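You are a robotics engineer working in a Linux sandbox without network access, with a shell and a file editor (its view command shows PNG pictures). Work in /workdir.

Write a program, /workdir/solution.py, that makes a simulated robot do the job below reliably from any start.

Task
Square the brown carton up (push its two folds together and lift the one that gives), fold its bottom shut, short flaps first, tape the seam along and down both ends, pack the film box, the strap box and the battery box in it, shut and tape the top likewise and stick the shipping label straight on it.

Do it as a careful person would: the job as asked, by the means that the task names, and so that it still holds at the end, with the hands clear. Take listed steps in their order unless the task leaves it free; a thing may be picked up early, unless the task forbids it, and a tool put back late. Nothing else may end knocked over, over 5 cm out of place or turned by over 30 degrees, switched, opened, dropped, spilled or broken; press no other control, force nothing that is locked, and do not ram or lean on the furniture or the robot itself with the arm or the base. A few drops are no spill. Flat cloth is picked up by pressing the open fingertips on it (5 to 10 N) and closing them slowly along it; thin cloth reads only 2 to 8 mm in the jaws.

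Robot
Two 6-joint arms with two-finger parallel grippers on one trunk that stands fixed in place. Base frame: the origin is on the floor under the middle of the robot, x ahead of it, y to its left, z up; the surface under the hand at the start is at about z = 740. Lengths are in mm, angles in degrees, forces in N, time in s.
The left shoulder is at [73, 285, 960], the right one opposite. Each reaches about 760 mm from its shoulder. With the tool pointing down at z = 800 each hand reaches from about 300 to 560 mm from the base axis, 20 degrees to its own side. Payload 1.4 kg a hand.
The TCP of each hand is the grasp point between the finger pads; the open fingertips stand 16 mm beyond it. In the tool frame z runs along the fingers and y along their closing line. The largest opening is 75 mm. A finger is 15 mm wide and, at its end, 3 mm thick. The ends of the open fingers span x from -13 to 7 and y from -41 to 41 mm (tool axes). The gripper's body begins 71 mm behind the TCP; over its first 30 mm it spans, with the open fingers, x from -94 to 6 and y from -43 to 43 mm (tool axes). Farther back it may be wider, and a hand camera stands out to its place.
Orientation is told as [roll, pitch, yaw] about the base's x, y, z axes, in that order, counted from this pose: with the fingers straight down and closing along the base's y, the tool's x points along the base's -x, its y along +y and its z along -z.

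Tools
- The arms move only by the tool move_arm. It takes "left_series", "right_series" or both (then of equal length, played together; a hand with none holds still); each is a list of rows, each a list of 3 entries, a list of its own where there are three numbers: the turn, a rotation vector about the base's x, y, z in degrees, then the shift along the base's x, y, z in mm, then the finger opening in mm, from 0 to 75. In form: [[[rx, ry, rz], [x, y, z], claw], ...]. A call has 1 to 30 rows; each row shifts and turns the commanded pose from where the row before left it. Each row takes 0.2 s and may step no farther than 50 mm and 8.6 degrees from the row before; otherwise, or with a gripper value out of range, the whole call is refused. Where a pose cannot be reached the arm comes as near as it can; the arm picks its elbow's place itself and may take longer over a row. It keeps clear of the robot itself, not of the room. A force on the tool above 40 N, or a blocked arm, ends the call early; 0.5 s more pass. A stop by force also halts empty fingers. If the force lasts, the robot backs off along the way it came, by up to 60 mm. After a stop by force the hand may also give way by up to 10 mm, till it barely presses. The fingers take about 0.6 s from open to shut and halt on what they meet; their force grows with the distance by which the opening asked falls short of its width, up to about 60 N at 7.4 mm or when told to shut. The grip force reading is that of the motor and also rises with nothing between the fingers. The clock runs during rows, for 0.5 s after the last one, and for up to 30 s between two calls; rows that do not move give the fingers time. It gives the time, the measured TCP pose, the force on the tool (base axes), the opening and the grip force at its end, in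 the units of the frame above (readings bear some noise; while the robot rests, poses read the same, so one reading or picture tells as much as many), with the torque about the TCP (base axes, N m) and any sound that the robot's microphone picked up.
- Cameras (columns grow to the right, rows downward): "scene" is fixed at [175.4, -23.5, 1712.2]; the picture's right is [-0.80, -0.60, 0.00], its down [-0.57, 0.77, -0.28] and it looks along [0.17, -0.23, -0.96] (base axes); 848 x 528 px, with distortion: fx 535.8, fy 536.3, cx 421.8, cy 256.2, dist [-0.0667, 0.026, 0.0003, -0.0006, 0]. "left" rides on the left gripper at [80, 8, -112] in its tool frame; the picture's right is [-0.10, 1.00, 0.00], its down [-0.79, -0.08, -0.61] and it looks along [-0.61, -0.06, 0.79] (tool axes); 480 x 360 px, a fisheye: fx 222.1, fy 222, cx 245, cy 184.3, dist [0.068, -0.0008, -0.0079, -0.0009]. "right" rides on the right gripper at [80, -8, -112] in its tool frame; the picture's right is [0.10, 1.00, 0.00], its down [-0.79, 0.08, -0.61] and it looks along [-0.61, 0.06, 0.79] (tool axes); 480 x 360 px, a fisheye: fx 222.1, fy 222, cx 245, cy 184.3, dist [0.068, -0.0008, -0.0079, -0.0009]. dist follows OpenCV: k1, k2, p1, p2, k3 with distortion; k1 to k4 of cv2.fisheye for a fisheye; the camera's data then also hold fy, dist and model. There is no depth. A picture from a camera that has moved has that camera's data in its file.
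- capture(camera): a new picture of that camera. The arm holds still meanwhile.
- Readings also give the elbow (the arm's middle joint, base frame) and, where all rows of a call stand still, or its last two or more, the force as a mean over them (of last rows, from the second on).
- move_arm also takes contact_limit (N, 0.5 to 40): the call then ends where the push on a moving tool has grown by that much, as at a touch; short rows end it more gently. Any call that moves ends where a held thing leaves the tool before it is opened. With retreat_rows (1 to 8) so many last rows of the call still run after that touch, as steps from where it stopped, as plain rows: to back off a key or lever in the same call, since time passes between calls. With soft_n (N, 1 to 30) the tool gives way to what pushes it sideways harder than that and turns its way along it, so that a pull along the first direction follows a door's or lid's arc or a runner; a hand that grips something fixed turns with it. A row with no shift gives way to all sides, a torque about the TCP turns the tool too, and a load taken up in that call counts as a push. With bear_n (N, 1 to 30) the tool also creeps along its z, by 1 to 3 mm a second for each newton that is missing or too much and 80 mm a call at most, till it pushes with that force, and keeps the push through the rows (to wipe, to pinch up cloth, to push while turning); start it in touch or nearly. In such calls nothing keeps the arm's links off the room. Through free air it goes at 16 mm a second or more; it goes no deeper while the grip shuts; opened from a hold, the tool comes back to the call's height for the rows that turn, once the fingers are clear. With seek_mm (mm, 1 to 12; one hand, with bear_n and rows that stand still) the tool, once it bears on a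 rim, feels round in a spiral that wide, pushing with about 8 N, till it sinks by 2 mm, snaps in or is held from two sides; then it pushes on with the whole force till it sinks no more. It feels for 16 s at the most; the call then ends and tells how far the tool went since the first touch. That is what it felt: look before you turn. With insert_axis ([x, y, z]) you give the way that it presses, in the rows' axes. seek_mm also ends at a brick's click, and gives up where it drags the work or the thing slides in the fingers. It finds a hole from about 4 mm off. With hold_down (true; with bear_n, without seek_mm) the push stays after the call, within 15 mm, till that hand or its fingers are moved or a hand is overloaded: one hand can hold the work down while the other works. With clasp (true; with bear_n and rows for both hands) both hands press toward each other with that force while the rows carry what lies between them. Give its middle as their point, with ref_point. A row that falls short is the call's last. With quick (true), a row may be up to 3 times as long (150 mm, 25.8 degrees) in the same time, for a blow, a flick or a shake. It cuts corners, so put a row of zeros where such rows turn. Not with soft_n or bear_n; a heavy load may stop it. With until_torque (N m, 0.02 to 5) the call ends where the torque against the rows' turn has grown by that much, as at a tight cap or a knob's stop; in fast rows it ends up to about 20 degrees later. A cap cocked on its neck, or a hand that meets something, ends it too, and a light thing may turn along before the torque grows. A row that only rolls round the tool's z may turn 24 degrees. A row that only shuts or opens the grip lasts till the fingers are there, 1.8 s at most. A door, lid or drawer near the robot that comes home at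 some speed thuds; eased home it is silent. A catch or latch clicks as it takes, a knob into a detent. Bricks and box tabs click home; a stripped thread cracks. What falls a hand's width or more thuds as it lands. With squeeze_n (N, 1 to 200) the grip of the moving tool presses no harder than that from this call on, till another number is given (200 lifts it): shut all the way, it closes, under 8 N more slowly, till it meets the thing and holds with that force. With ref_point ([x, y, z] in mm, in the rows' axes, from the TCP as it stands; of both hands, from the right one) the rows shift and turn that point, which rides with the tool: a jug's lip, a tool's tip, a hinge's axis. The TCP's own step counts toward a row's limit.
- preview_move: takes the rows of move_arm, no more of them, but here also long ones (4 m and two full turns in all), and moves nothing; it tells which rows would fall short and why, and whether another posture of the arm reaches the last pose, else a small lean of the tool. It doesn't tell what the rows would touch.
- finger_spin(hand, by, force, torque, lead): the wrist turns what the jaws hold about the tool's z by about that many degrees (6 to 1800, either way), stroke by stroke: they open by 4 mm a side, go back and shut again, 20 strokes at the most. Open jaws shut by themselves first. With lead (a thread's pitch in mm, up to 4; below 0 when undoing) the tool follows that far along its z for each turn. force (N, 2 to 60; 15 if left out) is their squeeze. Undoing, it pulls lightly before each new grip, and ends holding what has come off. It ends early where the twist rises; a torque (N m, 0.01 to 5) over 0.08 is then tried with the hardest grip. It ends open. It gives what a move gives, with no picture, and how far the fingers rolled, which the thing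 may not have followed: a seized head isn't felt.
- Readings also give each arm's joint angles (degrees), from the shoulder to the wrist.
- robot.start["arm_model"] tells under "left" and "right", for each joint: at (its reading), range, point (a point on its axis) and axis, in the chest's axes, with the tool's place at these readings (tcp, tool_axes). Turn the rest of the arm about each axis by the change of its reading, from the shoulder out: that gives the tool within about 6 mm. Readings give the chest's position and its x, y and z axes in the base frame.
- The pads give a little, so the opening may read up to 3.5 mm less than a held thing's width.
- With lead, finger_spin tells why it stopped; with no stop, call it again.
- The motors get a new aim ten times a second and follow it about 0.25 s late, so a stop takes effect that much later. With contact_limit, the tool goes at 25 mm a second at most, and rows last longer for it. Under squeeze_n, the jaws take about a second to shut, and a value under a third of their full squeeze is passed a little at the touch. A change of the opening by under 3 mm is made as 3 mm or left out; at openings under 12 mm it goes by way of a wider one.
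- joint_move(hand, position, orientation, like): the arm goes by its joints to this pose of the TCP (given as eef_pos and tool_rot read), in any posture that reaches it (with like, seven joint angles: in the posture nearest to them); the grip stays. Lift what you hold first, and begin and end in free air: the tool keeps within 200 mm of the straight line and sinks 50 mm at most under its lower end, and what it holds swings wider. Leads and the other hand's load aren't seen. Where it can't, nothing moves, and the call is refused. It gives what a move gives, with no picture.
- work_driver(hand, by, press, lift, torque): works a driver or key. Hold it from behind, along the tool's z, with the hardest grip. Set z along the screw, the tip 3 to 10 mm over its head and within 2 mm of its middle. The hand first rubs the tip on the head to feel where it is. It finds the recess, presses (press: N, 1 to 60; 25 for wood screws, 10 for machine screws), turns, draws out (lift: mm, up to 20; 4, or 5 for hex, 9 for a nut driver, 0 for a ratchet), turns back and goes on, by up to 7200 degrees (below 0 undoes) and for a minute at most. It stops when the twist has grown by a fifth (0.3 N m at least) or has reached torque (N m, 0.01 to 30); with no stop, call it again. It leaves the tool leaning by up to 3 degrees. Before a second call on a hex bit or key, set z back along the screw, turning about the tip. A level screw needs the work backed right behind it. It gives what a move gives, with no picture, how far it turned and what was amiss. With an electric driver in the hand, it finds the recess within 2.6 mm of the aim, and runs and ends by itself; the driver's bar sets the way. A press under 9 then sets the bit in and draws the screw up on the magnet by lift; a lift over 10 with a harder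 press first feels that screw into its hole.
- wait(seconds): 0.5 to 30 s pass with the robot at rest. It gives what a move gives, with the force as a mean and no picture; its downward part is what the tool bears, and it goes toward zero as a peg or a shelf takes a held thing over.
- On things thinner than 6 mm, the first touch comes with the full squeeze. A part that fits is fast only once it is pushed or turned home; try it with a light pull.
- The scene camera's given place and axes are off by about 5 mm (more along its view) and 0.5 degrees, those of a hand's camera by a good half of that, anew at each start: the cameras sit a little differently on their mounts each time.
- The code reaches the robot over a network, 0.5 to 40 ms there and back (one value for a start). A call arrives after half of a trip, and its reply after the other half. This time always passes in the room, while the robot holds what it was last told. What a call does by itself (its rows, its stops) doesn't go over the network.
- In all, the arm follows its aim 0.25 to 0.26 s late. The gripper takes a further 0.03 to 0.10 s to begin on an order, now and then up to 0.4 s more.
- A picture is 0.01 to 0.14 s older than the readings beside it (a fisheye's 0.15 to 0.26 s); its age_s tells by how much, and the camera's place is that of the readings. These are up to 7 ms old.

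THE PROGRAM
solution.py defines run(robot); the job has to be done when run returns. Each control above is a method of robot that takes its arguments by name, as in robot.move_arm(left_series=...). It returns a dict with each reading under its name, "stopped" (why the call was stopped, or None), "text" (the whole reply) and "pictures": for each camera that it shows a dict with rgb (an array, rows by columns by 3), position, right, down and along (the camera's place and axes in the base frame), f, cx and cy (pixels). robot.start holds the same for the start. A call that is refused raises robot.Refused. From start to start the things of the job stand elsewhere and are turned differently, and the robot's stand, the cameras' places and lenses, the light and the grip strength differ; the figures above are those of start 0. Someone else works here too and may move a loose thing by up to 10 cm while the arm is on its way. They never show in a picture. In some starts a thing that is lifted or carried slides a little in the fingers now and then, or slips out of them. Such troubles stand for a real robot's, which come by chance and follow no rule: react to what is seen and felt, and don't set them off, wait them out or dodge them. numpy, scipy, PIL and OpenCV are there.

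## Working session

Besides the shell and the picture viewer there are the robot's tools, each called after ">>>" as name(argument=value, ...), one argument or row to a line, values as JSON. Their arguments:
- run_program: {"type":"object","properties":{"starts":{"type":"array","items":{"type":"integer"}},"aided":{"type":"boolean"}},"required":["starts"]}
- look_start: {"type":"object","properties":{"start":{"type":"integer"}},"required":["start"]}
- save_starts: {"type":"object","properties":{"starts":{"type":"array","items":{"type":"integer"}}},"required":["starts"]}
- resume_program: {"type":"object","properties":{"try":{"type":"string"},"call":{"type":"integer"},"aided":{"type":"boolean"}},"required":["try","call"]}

Start 0 reads:
time: 0.0
left_eef_pos: [273.0, 20.4, 955.5]
left_tool_rot: [-0.3, -0.7, -1.0]
left_wrist_force: [0.0, 0.3, -0.1]
left_torque: [0.03, -0.01, -0.01]
left_width: 75.0
left_grasp_force: 0.1
left_joint angles: [47.6, 23.5, 0.0, 81.6, 74.2, 90.3, 46.7]
left_elbow: [144.1, 208.0, 1202.2]
right_eef_pos: [293.8, -264.7, 1016.3]
right_tool_rot: [0.6, -0.2, 0.4]
right_wrist_force: [0.2, -0.5, -0.3]
right_torque: [-0.02, -0.02, 0.0]
right_width: 75.0
right_grasp_force: 0.1
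right_joint angles: [7.0, 1.9, 0.0, 94.3, 83.5, 89.4, 6.6]
right_elbow: [89.0, -296.0, 1224.1]
chest position: [-0.0, -0.1, 960.0]
chest axes: [[1.0, -0.0002, 0.0], [0.0002, 1.0, 0.0], [0.0, 0.0, 1.0]]
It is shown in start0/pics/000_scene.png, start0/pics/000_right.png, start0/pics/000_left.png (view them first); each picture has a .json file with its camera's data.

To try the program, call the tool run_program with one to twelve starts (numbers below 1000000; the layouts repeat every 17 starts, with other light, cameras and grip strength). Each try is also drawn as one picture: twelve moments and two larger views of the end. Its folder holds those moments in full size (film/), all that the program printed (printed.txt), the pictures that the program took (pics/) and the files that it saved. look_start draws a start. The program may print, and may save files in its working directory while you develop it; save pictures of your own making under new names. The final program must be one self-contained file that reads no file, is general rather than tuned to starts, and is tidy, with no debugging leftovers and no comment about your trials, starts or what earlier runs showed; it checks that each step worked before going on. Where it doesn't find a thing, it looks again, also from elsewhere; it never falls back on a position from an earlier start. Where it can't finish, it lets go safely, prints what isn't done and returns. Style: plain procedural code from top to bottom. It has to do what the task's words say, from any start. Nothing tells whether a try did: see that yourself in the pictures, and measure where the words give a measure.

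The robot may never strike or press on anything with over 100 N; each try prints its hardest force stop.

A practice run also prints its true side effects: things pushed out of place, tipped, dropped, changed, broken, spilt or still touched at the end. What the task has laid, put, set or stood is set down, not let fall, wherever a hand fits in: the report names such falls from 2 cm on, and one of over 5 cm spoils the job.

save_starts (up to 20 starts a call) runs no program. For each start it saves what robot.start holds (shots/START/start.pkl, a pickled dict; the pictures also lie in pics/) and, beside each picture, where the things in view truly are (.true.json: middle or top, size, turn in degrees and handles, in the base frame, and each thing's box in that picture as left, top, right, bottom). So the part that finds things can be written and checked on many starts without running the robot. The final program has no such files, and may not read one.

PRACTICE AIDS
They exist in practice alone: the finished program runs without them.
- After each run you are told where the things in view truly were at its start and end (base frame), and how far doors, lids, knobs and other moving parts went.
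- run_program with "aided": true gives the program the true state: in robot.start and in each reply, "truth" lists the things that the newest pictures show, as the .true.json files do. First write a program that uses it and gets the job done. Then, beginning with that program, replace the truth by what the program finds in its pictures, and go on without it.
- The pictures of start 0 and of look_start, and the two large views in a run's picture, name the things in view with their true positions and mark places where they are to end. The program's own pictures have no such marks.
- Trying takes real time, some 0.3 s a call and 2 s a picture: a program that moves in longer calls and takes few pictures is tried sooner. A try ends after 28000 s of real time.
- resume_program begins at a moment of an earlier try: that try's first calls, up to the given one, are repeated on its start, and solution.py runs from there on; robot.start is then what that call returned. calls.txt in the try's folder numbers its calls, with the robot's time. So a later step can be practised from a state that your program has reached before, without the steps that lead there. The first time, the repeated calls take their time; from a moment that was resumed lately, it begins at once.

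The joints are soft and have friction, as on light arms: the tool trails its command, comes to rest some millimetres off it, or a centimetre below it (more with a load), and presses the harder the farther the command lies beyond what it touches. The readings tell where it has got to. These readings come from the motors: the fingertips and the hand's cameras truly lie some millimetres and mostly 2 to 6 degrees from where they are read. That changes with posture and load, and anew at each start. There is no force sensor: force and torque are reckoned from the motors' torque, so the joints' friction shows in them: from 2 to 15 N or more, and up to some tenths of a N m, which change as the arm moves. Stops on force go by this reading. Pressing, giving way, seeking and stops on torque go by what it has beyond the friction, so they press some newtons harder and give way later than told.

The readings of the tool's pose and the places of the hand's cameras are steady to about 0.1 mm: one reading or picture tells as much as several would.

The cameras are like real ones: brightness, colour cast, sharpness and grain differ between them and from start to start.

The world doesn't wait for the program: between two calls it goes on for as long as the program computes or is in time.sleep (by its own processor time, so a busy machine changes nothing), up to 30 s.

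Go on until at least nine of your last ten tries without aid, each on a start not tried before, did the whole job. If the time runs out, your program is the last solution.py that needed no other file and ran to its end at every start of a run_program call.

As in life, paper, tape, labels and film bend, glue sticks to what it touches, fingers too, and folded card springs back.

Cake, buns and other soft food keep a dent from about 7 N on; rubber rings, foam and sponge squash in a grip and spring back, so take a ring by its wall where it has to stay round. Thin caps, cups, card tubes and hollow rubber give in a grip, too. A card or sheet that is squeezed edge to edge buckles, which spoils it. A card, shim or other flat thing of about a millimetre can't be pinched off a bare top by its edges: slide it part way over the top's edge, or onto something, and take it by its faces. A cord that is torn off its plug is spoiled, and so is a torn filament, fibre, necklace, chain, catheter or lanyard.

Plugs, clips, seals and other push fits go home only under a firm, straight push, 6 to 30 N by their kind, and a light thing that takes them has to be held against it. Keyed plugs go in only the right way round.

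```bash
cd /workdir; ls -laR . | head -50; cat start0/pics/*.json; nproc; free -g; python3 -c "import cv2, numpy, scipy, sys; print(cv2.__version__, numpy.__version__, scipy.__version__, sys.version)"
```

```text
.:
total 16
drwxr-xr-x  4 agent agent 4096 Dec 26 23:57 .
drwxr-xr-x 22 root  root  4096 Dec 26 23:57 ..
drwxr-xr-x  2 agent agent 4096 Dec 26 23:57 pics
drwxr-xr-x  3 agent agent 4096 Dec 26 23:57 start0

./pics:
total 8
drwxr-xr-x 2 agent agent 4096 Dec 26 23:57 .
drwxr-xr-x 4 agent agent 4096 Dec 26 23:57 ..

./start0:
total 12
drwxr-xr-x 3 agent agent 4096 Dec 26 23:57 .
drwxr-xr-x 4 agent agent 4096 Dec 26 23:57 ..
drwxr-xr-x 2 agent agent 4096 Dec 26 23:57 pics

./start0/pics:
total 1168
drwxr-xr-x 2 agent agent   4096 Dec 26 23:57 .
drwxr-xr-x 3 agent agent   4096 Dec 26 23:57 ..
-rw-r--r-- 1 agent agent    272 Jan  1  1970 000_left.json
-rw-r--r-- 1 agent agent 280470 Jan  1  1970 000_left.png
-rw-r--r-- 1 agent agent    272 Jan  1  1970 000_right.json
-rw-r--r-- 1 agent agent 260319 Jan  1  1970 000_right.png
-rw-r--r-- 1 agent agent    275 Jan  1  1970 000_scene.json
-rw-r--r-- 1 agent agent 628289 Jan  1  1970 000_scene.png
{"position": [192.0, 30.1, 1065.4], "right": [0.1151, 0.9934, -0.0035], "down": [0.7761, -0.0878, 0.6245], "along": [0.62, -0.0746, -0.7811], "f": 222.1, "cx": 245.0, "cy": 184.3, "fy": 222.0, "dist": [0.068, -0.0008, -0.0079, -0.0009], "model": "fisheye", "age_s": 0.211}{"position": [213.0, -275.4, 1126.9], "right": [-0.1038, 0.9945, 0.0089], "down": [0.7825, 0.0761, 0.618], "along": [0.614, 0.0712, -0.7862], "f": 222.1, "cx": 245.0, "cy": 184.3, "fy": 222.0, "dist": [0.068, -0.0008, -0.0079, -0.0009], "model": "fisheye", "age_s": 0.199}{"position": [175.4, -23.5, 1712.2], "right": [-0.8009, -0.5988, 0.0], "down": [-0.5741, 0.7678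, -0.2845], "along": [0.1704, -0.2279, -0.9587], "f": 535.8, "cx": 421.8, "cy": 256.2, "fy": 536.3, "dist": [-0.0667, 0.026, 0.0003, -0.0006, 0], "model": "radial", "age_s": 0.039}2
               total        used        free      shared  buff/cache   available
Mem:               3           0           3           0           0           3
Swap:              0           0           0
4.12.0 2.3.5 1.16.1 3.13.15 (main, Aug  5 2026, 12:25:43) [GCC 15.3.0]
```

View /workdir/start0/pics/000_scene.png

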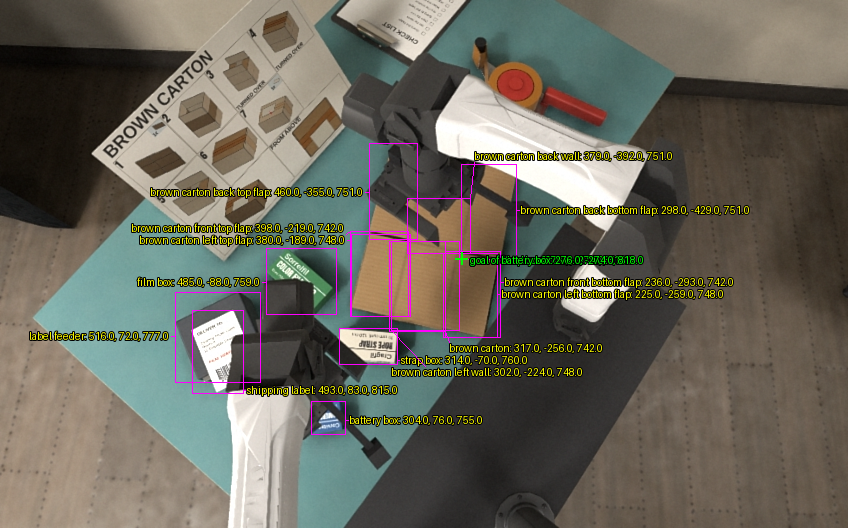

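View /workdir/start0/pics/000_right.png

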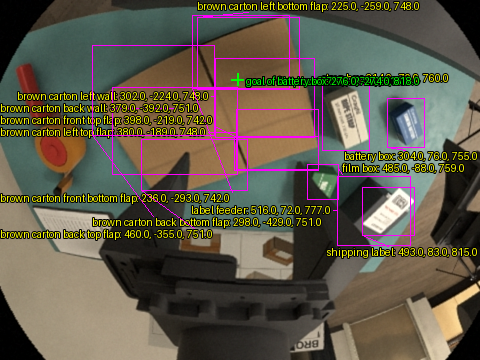

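View /workdir/start0/pics/000_left.png

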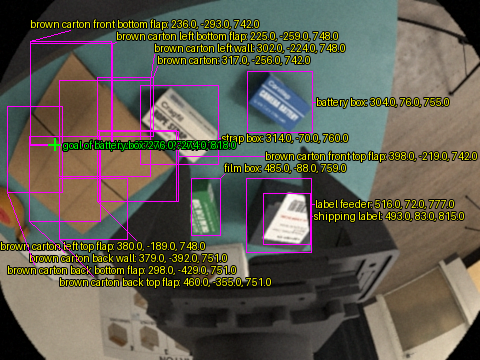

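>>> save_starts(
  starts=[0,1,2,3,4,5,6,7,8,9,10,11,12,13,14,15,16],
)

```text
shots/0: start.pkl, pics/000_scene.true.json, pics/000_right.true.json, pics/000_left.true.json
shots/1: start.pkl, pics/000_scene.true.json, pics/000_right.true.json, pics/000_left.true.json
shots/2: start.pkl, pics/000_scene.true.json, pics/000_right.true.json, pics/000_left.true.json
shots/3: start.pkl, pics/000_scene.true.json, pics/000_right.true.json, pics/000_left.true.json
shots/4: start.pkl, pics/000_scene.true.json, pics/000_right.true.json, pics/000_left.true.json
shots/5: start.pkl, pics/000_scene.true.json, pics/000_right.true.json, pics/000_left.true.json
shots/6: start.pkl, pics/000_scene.true.json, pics/000_right.true.json, pics/000_left.true.json
shots/7: start.pkl, pics/000_scene.true.json, pics/000_right.true.json, pics/000_left.true.json
shots/8: start.pkl, pics/000_scene.true.json, pics/000_right.true.json, pics/000_left.true.json
shots/9: start.pkl, pics/000_scene.true.json, pics/000_right.true.json, pics/000_left.true.json
shots/10: start.pkl, pics/000_scene.true.json, pics/000_right.true.json, pics/000_left.true.json
shots/11: start.pkl, pics/000_scene.true.json, pics/000_right.true.json, pics/000_left.true.json
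shots/12: start.pkl, pics/000_scene.true.json, pics/000_right.true.json, pics/000_left.true.json
shots/13: start.pkl, pics/000_scene.true.json, pics/000_right.true.json, pics/000_left.true.json
shots/14: start.pkl, pics/000_scene.true.json, pics/000_right.true.json, pics/000_left.true.json
shots/15: start.pkl, pics/000_scene.true.json, pics/000_right.true.json, pics/000_left.true.json
shots/16: start.pkl, pics/000_scene.true.json, pics/000_right.true.json, pics/000_left.true.json
```

```bash
cd /workdir; ls -R shots/0; cat shots/0/pics/000_scene.true.json; echo; python3 -c "
import pickle
s=pickle.load(open('shots/0/start.pkl','rb'))
for k,v in s.items():
    if k=='pictures':
        for c,p in v.items(): print(c,{a:(b if a!='rgb' else b.shape) for a,b in p.items()})
    else: print(k,':',v)
"
```

```text
shots/0:
pics
start.pkl

shots/0/pics:
000_left.json
000_left.png
000_left.true.json
000_right.json
000_right.png
000_right.true.json
000_scene.json
000_scene.png
000_scene.true.json
{"time_s": 0.0, "things": [{"name": "brown carton", "centre": [317.0, -256.0, 742.0], "size": [220.0, 101.0, 4.0], "yaw": -66.0, "tilt": 0, "foot_top_z": [740.0, 743.0], "box": [389, 241, 445, 331]}, {"name": "film box", "centre": [485.0, -88.0, 759.0], "size": [114.0, 56.0, 38.0], "yaw": 177.0, "tilt": 0, "foot_top_z": [740.0, 778.0], "box": [266, 248, 336, 314]}, {"name": "brown carton inside", "top": [276.0, -274.0, 818.0], "size": [208.0, 138.0], "yaw": -66.0}, {"name": "strap box", "centre": [314.0, -70.0, 760.0], "size": [100.0, 50.0, 40.0], "yaw": 33.0, "tilt": 0, "foot_top_z": [740.0, 780.0], "box": [339, 328, 397, 364]}, {"name": "battery box", "centre": [304.0, 76.0, 755.0], "size": [76.0, 48.0, 30.0], "yaw": 45.0, "tilt": 0, "foot_top_z": [740.0, 770.0], "box": [311, 401, 345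, 434]}, {"name": "shipping label", "centre": [493.0, 83.0, 815.0], "size": [76.0, 114.0, 0.0], "yaw": -116.0, "tilt": 0, "foot_top_z": [814.0, 816.0], "box": [192, 310, 243, 393]}, {"name": "brown carton left wall", "centre": [302.0, -224.0, 748.0], "moves": "turns", "axis": [-0.91, -0.41, 0.0], "pivot": [334.0, -292.0, 749.0], "now": 2.0, "shut_open": [90.0, 0.0], "box": [391, 241, 459, 330]}, {"name": "brown carton left bottom flap", "centre": [225.0, -259.0, 748.0], "handles": [[208.0, -293.0, 749.0]], "moves": "turns", "axis": [0.41, -0.91, 0.03], "pivot": [260.0, -243.0, 748.0], "now": 0.0, "shut_open": [90.0, 0.0], "box": [443, 253, 497, 337]}, {"name": "brown carton front bottom flap", "centre": [236.0, -293.0, 742.0], "handles": [[194.0, -273.0, 742.0]], "moves": "turns", "axis": [-0.41, 0.91, 0.0], "pivot": [271.0, -277.0, 742.0], "now": 0.0, "shut_open": [90.0, 0.0], "box": [445, 251, 500, 337]}, {"name": "brown carton left top flap", "centre": [380.0, -189.0, 748.0], "handles": [[407.0, -176.0, 748.0]], "moves": "turns", "axis": [-0.41, 0.91, -0.03], "pivot": [345.0, -204.0, 748.0], "now": 0.0, "shut_open": [90.0, 0.0], "box": [351, 234, 410, 316]}, {"name": "brown carton front top flap", "centre": [398.0, -219.0, 742.0], "handles": [[425.0, -207.0, 742.0]], "moves": "turns", "axis": [0.41, -0.91, 0.0], "pivot": [363.0, -235.0, 742.0], "now": 0.0, "shut_open": [90.0, 0.0], "box": [350, 231, 408, 316]}, {"name": "label feeder", "centre": [516.0, 72.0, 777.0], "size": [120.0, 118.0, 75.0], "yaw": -116.0, "tilt": 0, "foot_top_z": [740.0, 815.0], "box": [175, 292, 260, 382]}, {"name": "brown carton back wall", "centre": [379.0, -392.0, 751.0], "moves": "turns", "axis": [-0.91, -0.41, 0.0], "pivot": [425.0, -492.0, 749.0], "now": 178.0, "shut_open": [90.0, 0.0], "box":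 [407, 198, 470, 253]}, {"name": "brown carton back bottom flap", "centre": [298.0, -429.0, 751.0], "handles": [[286.0, -474.0, 751.0]], "moves": "turns", "axis": [0.41, -0.91, 0.0], "pivot": [333.0, -413.0, 751.0], "now": 0.0, "shut_open": [90.0, 0.0], "box": [461, 164, 516, 259]}, {"name": "brown carton back top flap", "centre": [460.0, -355.0, 751.0], "handles": [[487.0, -343.0, 751.0]], "moves": "turns", "axis": [-0.41, 0.91, 0.0], "pivot": [425.0, -371.0, 751.0], "now": 0.0, "shut_open": [90.0, 0.0], "box": [369, 143, 417, 239]}]}
stopped : None
text : time: 0.0
left_eef_pos: [273.0, 20.4, 955.5]
left_tool_rot: [-0.3, -0.7, -1.0]
left_wrist_force: [0.0, 0.3, -0.1]
left_torque: [0.03, -0.01, -0.01]
left_width: 75.0
left_grasp_force: 0.1
left_joint angles: [47.6, 23.5, 0.0, 81.6, 74.2, 90.3, 46.7]
left_elbow: [144.1, 208.0, 1202.2]
right_eef_pos: [293.8, -264.7, 1016.3]
right_tool_rot: [0.6, -0.2, 0.4]
right_wrist_force: [0.2, -0.5, -0.3]
right_torque: [-0.02, -0.02, 0.0]
right_width: 75.0
right_grasp_force: 0.1
right_joint angles: [7.0, 1.9, 0.0, 94.3, 83.5, 89.4, 6.6]
right_elbow: [89.0, -296.0, 1224.1]
chest position: [-0.0, -0.1, 960.0]
chest axes: [[1.0, -0.0002, 0.0], [0.0002, 1.0, 0.0], [0.0, 0.0, 1.0]]
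time : 0.0
left_eef_pos : [273.0, 20.4, 955.5]
left_tool_rot : [-0.3, -0.7, -1.0]
left_wrist_force : [0.0, 0.3, -0.1]
left_torque : [0.03, -0.01, -0.01]
left_width : 75.0
left_grasp_force : 0.1
left_joint angles : [47.6, 23.5, 0.0, 81.6, 74.2, 90.3, 46.7]
left_elbow : [144.1, 208.0, 1202.2]
right_eef_pos : [293.8, -264.7, 1016.3]
right_tool_rot : [0.6, -0.2, 0.4]
right_wrist_force : [0.2, -0.5, -0.3]
right_torque : [-0.02, -0.02, 0.0]
right_width : 75.0
right_grasp_force : 0.1
right_joint angles : [7.0, 1.9, 0.0, 94.3, 83.5, 89.4, 6.6]
right_elbow : [89.0, -296.0, 1224.1]
chest position : [-0.0, -0.1, 960.0]
chest axes : [[1.0, -0.0002, 0.0], [0.0002, 1.0, 0.0], [0.0, 0.0, 1.0]]
scene {'position': array([ 175.4,  -23.5, 1712.2]), 'right': array([-0.8009, -0.5988,  0.    ]), 'down': array([-0.5741,  0.7678, -0.2845]), 'along': array([ 0.1704, -0.2279, -0.9587]), 'f': 535.8, 'cx': 421.8, 'cy': 256.2, 'fy': 536.3, 'dist': array([-0.0667,  0.026 ,  0.0003, -0.0006,  0.    ]), 'model': 'radial', 'age_s': 0.039, 'rgb': (528, 848, 3)}
right {'position': array([ 213. , -275.4, 1126.9]), 'right': array([-0.1038,  0.9945,  0.0089]), 'down': array([0.7825, 0.0761, 0.618 ]), 'along': array([ 0.614 ,  0.0712, -0.7862]), 'f': 222.1, 'cx': 245.0, 'cy': 184.3, 'fy': 222.0, 'dist': array([ 0.068 , -0.0008, -0.0079, -0.0009]), 'model': 'fisheye', 'age_s': 0.199, 'rgb': (360, 480, 3)}
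left {'position': array([ 192. ,   30.1, 1065.4]), 'right': array([ 0.1151,  0.9934, -0.0035]), 'down': array([ 0.7761, -0.0878,  0.6245]), 'along': array([ 0.62  , -0.0746, -0.7811]), 'f': 222.1, 'cx': 245.0, 'cy': 184.3, 'fy': 222.0, 'dist': array([ 0.068 , -0.0008, -0.0079, -0.0009]), 'model': 'fisheye', 'age_s': 0.211, 'rgb': (360, 480, 3)}
arm_model : {'left': {'at': [47.64, 23.46, 0.0, 81.63, 74.24, 90.35, 46.66], 'range': [[-148.0, 173.0], [-88.0, 118.0], [0.0, 0.0], [2.0, 175.0], [-88.0, 88.0], [2.0, 178.0], [-118.0, 118.0]], 'point': [[60.0, 300.0, -40.9], [73.5, 285.2, 0.0], [73.5, 285.2, 0.0], [144.3, 207.5, 242.2], [314.2, 21.2, 236.3], [341.4, -8.6, 162.8], [315.2, 20.4, 127.0]], 'axis': [[0.0, 0.0, -1.0], [0.7389, 0.6738, 0.0], [0.0, 0.0, 0.0], [0.7389, 0.6738, 0.0], [0.7389, 0.6738, 0.0], [0.6738, -0.7389, 0.0117], [-0.0124, 0.0046, 0.9999]], 'slides': [False, False, False, False, False, False, False], 'tcp': [272.9, 20.6, -4.5], 'tool_axes': [[-0.9998, 0.0171, -0.0124], [0.0171, 0.9998, -0.0044], [0.0124, -0.0046, -0.9999]]}, 'right': {'at': [6.98, 1.91, 0.0, 94.33, 83.48, 89.42, 6.59], 'range': [[-148.0, 173.0], [-88.0, 118.0], [0.0, 0.0], [2.0, 175.0], [-88.0, 88.0], [2.0, 178.0], [-118.0, 118.0]], 'point': [[60.0, -300.0, -40.9], [79.8, -297.5, 0.0], [79.8, -297.5, 0.0], [88.6, -296.5, 263.9], [336.8, -266.1, 296.9], [376.4, -261.3, 223.1], [337.3, -265.7, 187.6]], 'axis': [[0.0, 0.0, 1.0], [-0.1215, 0.9926, 0.0], [0.0, 0.0, 0.0], [-0.1215, 0.9926, 0.0], [-0.1215, 0.9926, 0.0], [-0.9926, -0.1215, -0.005], [0.0038, 0.0107, -0.9999]], 'slides': [False, False, False, False, False, False, False], 'tcp': [293.8, -264.6, 56.4], 'tool_axes': [[-1.0, -0.0067, -0.0038], [-0.0068, 0.9999, 0.0106], [0.0038, 0.0107, -0.9999]]}}
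```

View /workdir/shots/0/pics/000_scene.png

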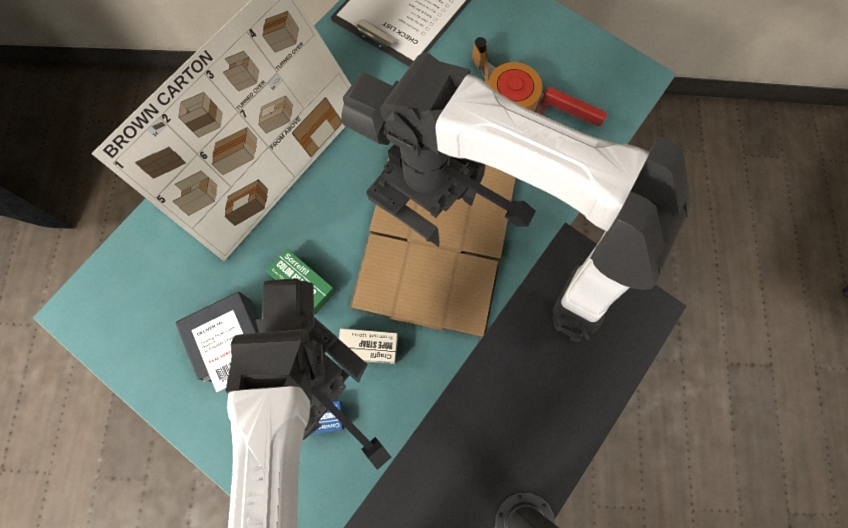

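```bash
cd /workdir; mkdir -p w; cat > w/mont.py <<'E'
import sys,cv2,numpy as np
def mont(files,out,cols=3,scale=1.0):
    ims=[cv2.imread(f) for f in files]
    ims=[cv2.resize(i,None,fx=scale,fy=scale,interpolation=cv2.INTER_CUBIC if scale>1 else cv2.INTER_AREA) for i in ims]
    h=max(i.shape[0] for i in ims);w=max(i.shape[1] for i in ims)
    rows=(len(ims)+cols-1)//cols
    M=np.zeros((rows*h,cols*w,3),np.uint8)
    for k,i in enumerate(ims):
        M[k//cols*h:k//cols*h+i.shape[0],k%cols*w:k%cols*w+i.shape[1]]=i
        cv2.putText(M,files[k][-28:],(k%cols*w+3,k//cols*h+14),0,0.45,(0,255,255),1)
    cv2.imwrite(out,M)
if __name__=='__main__':
    mont(sys.argv[4:],sys.argv[1],int(sys.argv[2]),float(sys.argv[3]))
E
python3 w/mont.py w/a.png 2 1 shots/{1,2,3,4,5,6}/pics/000_scene.png
python3 w/mont.py w/b.png 3 0.75 shots/{7,8,9,10,11,12,13,14,15,16}/pics/000_scene.png
python3 -c "
import json
for s in range(17):
    t=json.load(open(f'shots/{s}/pics/000_scene.true.json'))['things']
    print(s, json.load(open(f'shots/{s}/pics/000_scene.json'))['position'])
    for x in t:
        if 'size' in x: print('   ',x['name'],x.get('centre',x.get('top')),x['size'],x['yaw'])
" | head -150
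```

```text
0 [175.4, -23.5, 1712.2]
    brown carton [317.0, -256.0, 742.0] [220.0, 101.0, 4.0] -66.0
    film box [485.0, -88.0, 759.0] [114.0, 56.0, 38.0] 177.0
    brown carton inside [276.0, -274.0, 818.0] [208.0, 138.0] -66.0
    strap box [314.0, -70.0, 760.0] [100.0, 50.0, 40.0] 33.0
    battery box [304.0, 76.0, 755.0] [76.0, 48.0, 30.0] 45.0
    shipping label [493.0, 83.0, 815.0] [76.0, 114.0, 0.0] -116.0
    label feeder [516.0, 72.0, 777.0] [120.0, 118.0, 75.0] -116.0
1 [253.7, 57.3, 1846.6]
    brown carton [489.0, -273.0, 742.0] [220.0, 101.0, 4.0] -110.0
    film box [607.0, -103.0, 759.0] [114.0, 56.0, 38.0] -176.0
    brown carton inside [447.0, -258.0, 818.0] [208.0, 138.0] -110.0
    strap box [463.0, -73.0, 760.0] [100.0, 50.0, 40.0] 5.0
    battery box [518.0, 119.0, 755.0] [76.0, 48.0, 30.0] 5.0
    shipping label [705.0, 29.0, 815.0] [76.0, 114.0, 0.0] -98.0
2 [91.9, -20.7, 2188.1]
    brown carton [450.0, -255.0, 742.0] [220.0, 101.0, 4.0] -90.0
    film box [575.0, -94.0, 759.0] [114.0, 56.0, 38.0] 159.0
    brown carton inside [405.0, -255.0, 818.0] [208.0, 138.0] -90.0
    strap box [371.0, -16.0, 760.0] [100.0, 50.0, 40.0] -1.0
    battery box [455.0, 103.0, 755.0] [76.0, 48.0, 30.0] -18.0
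    shipping label [555.0, 50.0, 815.0] [76.0, 114.0, 0.0] -90.0
    label feeder [581.0, 50.0, 777.0] [120.0, 118.0, 75.0] -90.0
3 [222.0, 170.0, 1813.9]
    brown carton [458.0, -169.0, 742.0] [220.0, 101.0, 4.0] -97.0
    film box [540.0, 37.0, 759.0] [114.0, 56.0, 38.0] -99.0
    brown carton inside [413.0, -163.0, 818.0] [208.0, 138.0] -97.0
    strap box [375.0, 62.0, 760.0] [100.0, 50.0, 40.0] 147.0
    battery box [533.0, 206.0, 755.0] [76.0, 48.0, 30.0] 91.0
    shipping label [653.0, 169.0, 815.0] [76.0, 114.0, 0.0] -125.0
    carton leaflet [760.0, -244.0, 873.0] [420.0, 193.0, 265.0] -94.0
4 [242.9, -132.3, 1752.5]
    brown carton [429.0, -92.0, 742.0] [220.0, 101.0, 4.0] -87.0
    film box [505.0, 111.0, 759.0] [114.0, 56.0, 38.0] 12.0
    brown carton inside [385.0, -94.0, 818.0] [208.0, 138.0] -87.0
    strap box [359.0, 144.0, 760.0] [100.0, 50.0, 40.0] 35.0
    battery box [299.0, 252.0, 755.0] [76.0, 48.0, 30.0] -76.0
    shipping label [504.0, 303.0, 815.0] [76.0, 114.0, 0.0] -73.0
    label feeder [528.0, 310.0, 777.0] [120.0, 118.0, 75.0] -73.0
5 [156.3, 129.7, 1797.9]
    brown carton [360.0, -220.0, 742.0] [220.0, 101.0, 4.0] -78.0
    film box [563.0, -100.0, 759.0] [114.0, 56.0, 38.0] -13.0
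    brown carton inside [316.0, -230.0, 818.0] [208.0, 138.0] -78.0
    strap box [355.0, -21.0, 760.0] [100.0, 50.0, 40.0] -143.0
    battery box [267.0, 148.0, 755.0] [76.0, 48.0, 30.0] -52.0
    shipping label [496.0, 157.0, 815.0] [76.0, 114.0, 0.0] -104.0
    label feeder [521.0, 151.0, 777.0] [120.0, 118.0, 75.0] -104.0
    red tape gun [414.0, -616.0, 769.0] [307.0, 125.0, 58.0] 10.0
6 [247.2, -268.5, 1757.1]
    film box [585.0, -34.0, 759.0] [114.0, 56.0, 38.0] -140.0
    brown carton inside [355.0, -205.0, 818.0] [208.0, 138.0] -90.0
    strap box [379.0, -10.0, 760.0] [100.0, 50.0, 40.0] -82.0
    battery box [251.0, 42.0, 755.0] [76.0, 48.0, 30.0] 142.0
    shipping label [505.0, 100.0, 815.0] [76.0, 114.0, 0.0] -90.0
    label feeder [531.0, 100.0, 777.0] [120.0, 118.0, 75.0] -90.0
    red tape gun [414.0, -616.0, 769.0] [307.0, 125.0, 58.0] 10.0
7 [263.0, -337.2, 1723.6]
    brown carton [391.0, -138.0, 742.0] [220.0, 101.0, 4.0] -86.0
    film box [529.0, 60.0, 759.0] [114.0, 56.0, 38.0] 175.0
    brown carton inside [346.0, -141.0, 818.0] [208.0, 138.0] -86.0
    strap box [367.0, 78.0, 760.0] [100.0, 50.0, 40.0] 55.0
    battery box [363.0, 308.0, 755.0] [76.0, 48.0, 30.0] 100.0
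    shipping label [500.0, 229.0, 815.0] [76.0, 114.0, 0.0] -72.0
    label feeder [525.0, 237.0, 777.0] [120.0, 118.0, 75.0] -72.0
    carton leaflet [739.0, -113.0, 873.0] [420.0, 193.0, 265.0] -79.0
8 [238.8, 82.8, 1825.4]
    brown carton [475.0, -157.0, 742.0] [220.0, 101.0, 4.0] -91.0
    film box [542.0, 49.0, 759.0] [114.0, 56.0, 38.0] -7.0
    brown carton inside [430.0, -156.0, 818.0] [208.0, 138.0] -91.0
    strap box [399.0, 57.0, 760.0] [100.0, 50.0, 40.0] -156.0
    battery box [361.0, 163.0, 755.0] [76.0, 48.0, 30.0] -52.0
    shipping label [530.0, 216.0, 815.0] [76.0, 114.0, 0.0] -103.0
    label feeder [555.0, 211.0, 777.0] [120.0, 118.0, 75.0] -103.0
9 [10.0, 116.8, 1713.8]
    brown carton [290.0, -83.0, 742.0] [220.0, 101.0, 4.0] -90.0
    film box [482.0, 106.0, 759.0] [114.0, 56.0, 38.0] 173.0
    brown carton inside [245.0, -83.0, 818.0] [208.0, 138.0] -90.0
    strap box [348.0, 175.0, 760.0] [100.0, 50.0, 40.0] 11.0
    battery box [359.0, 276.0, 755.0] [76.0, 48.0, 30.0] -166.0
    shipping label [459.0, 227.0, 815.0] [76.0, 114.0, 0.0] -96.0
    label feeder [485.0, 224.0, 777.0] [120.0, 118.0, 75.0] -96.0
10 [367.8, 110.0, 1869.3]
    brown carton [546.0, -250.0, 742.0] [220.0, 101.0, 4.0] -102.0
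    film box [609.0, -36.0, 759.0] [114.0, 56.0, 38.0] 20.0
    brown carton inside [502.0, -240.0, 818.0] [208.0, 138.0] -102.0
    strap box [468.0, -23.0, 760.0] [100.0, 50.0, 40.0] 150.0
    battery box [440.0, 110.0, 755.0] [76.0, 48.0, 30.0] 75.0
    shipping label [615.0, 176.0, 815.0] [76.0, 114.0, 0.0] -117.0
11 [322.7, -11.8, 1780.2]
    brown carton [438.0, -129.0, 742.0] [220.0, 101.0, 4.0] -58.0
    film box [347.0, 106.0, 759.0] [114.0, 56.0, 38.0] 178.0
    brown carton inside [400.0, -152.0, 818.0] [208.0, 138.0] -58.0
    strap box [571.0, 90.0, 760.0] [100.0, 50.0, 40.0] -21.0
    battery box [434.0, 312.0, 755.0] [76.0, 48.0, 30.0] 160.0
    shipping label [570.0, 236.0, 815.0] [76.0, 114.0, 0.0] -67.0
    label feeder [594.0, 246.0, 777.0] [120.0, 118.0, 75.0] -67.0
    red tape gun [464.0, -516.0, 769.0] [307.0, 125.0, 58.0] 10.0
12 [33.5, -463.4, 2073.9]
    brown carton [387.0, -297.0, 742.0] [220.0, 101.0, 4.0] -107.0
    film box [430.0, -77.0, 759.0] [114.0, 56.0, 38.0] -96.0
    brown carton inside [345.0, -283.0, 818.0] [208.0, 138.0] -107.0
    strap box [286.0, -63.0, 760.0] [100.0, 50.0, 40.0] 106.0
    battery box [329.0, 142.0, 755.0] [76.0, 48.0, 30.0] -158.0
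    shipping label [528.0, 49.0, 815.0] [76.0, 114.0, 0.0] -89.0
    label feeder [554.0, 50.0, 777.0] [120.0, 118.0, 75.0] -89.0
13 [266.8, 218.5, 1814.7]
    brown carton [575.0, -266.0, 742.0] [220.0, 101.0, 4.0] -114.0
    film box [681.0, -52.0, 759.0] [114.0, 56.0, 38.0] -22.0
    brown carton inside [534.0, -248.0, 818.0] [208.0, 138.0] -114.0
    strap box [413.0, -71.0, 760.0] [100.0, 50.0, 40.0] -21.0
    battery box [387.0, 47.0, 755.0] [76.0, 48.0, 30.0] 114.0
    shipping label [513.0, 119.0, 815.0] [76.0, 114.0, 0.0] -69.0
    label feeder [537.0, 128.0, 777.0] [120.0, 118.0, 75.0] -69.0
14 [81.1, 34.4, 1734.8]
    brown carton [274.0, -119.0, 742.0] [220.0, 101.0, 4.0] -89.0
    film box [427.0, 43.0, 759.0] [114.0, 56.0, 38.0] -26.0
    brown carton inside [229.0, -120.0, 818.0] [208.0, 138.0] -89.0
    strap box [277.0, 97.0, 760.0] [100.0, 50.0, 40.0] -101.0
    battery box [266.0, 263.0, 755.0] [76.0, 48.0, 30.0] 172.0
    shipping label [428.0, 264.0, 815.0] [76.0, 114.0, 0.0] -116.0
    label feeder [451.0, 252.0, 777.0] [120.0, 118.0, 75.0] -116.0
    carton leaflet [663.0, -126.0, 873.0] [420.0, 193.0, 265.0] -102.0
15 [379.8, -664.9, 1486.8]
    film box [684.0, 59.0, 759.0] [114.0, 56.0, 38.0] 25.0
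    brown carton inside [466.0, -91.0, 818.0] [208.0, 138.0] -99.0
    strap box [438.0, 132.0, 760.0] [100.0, 50.0, 40.0] -30.0
    battery box [488.0, 291.0, 755.0] [76.0, 48.0, 30.0] -56.0
    shipping label [651.0, 192.0, 815.0] [76.0, 114.0, 0.0] -80.0
    label feeder [676.0, 196.0, 777.0] [120.0, 118.0, 75.0] -80.0
16 [10.0, -10.0, 2083.4]
    film box [590.0, 92.0, 759.0] [114.0, 56.0, 38.0] 1.0
    brown carton inside [348.0, -61.0, 818.0] [208.0, 138.0] -90.0
    strap box [390.0, 107.0, 760.0] [100.0, 50.0, 40.0] -8.0
    battery box [395.0, 232.0, 755.0] [76.0, 48.0, 30.0] 62.0
    shipping label [540.0, 213.0, 815.0] [76.0, 114.0, 0.0] -56.0
    label feeder [562.0, 227.0, 777.0] [120.0, 118.0, 75.0] -56.0
```

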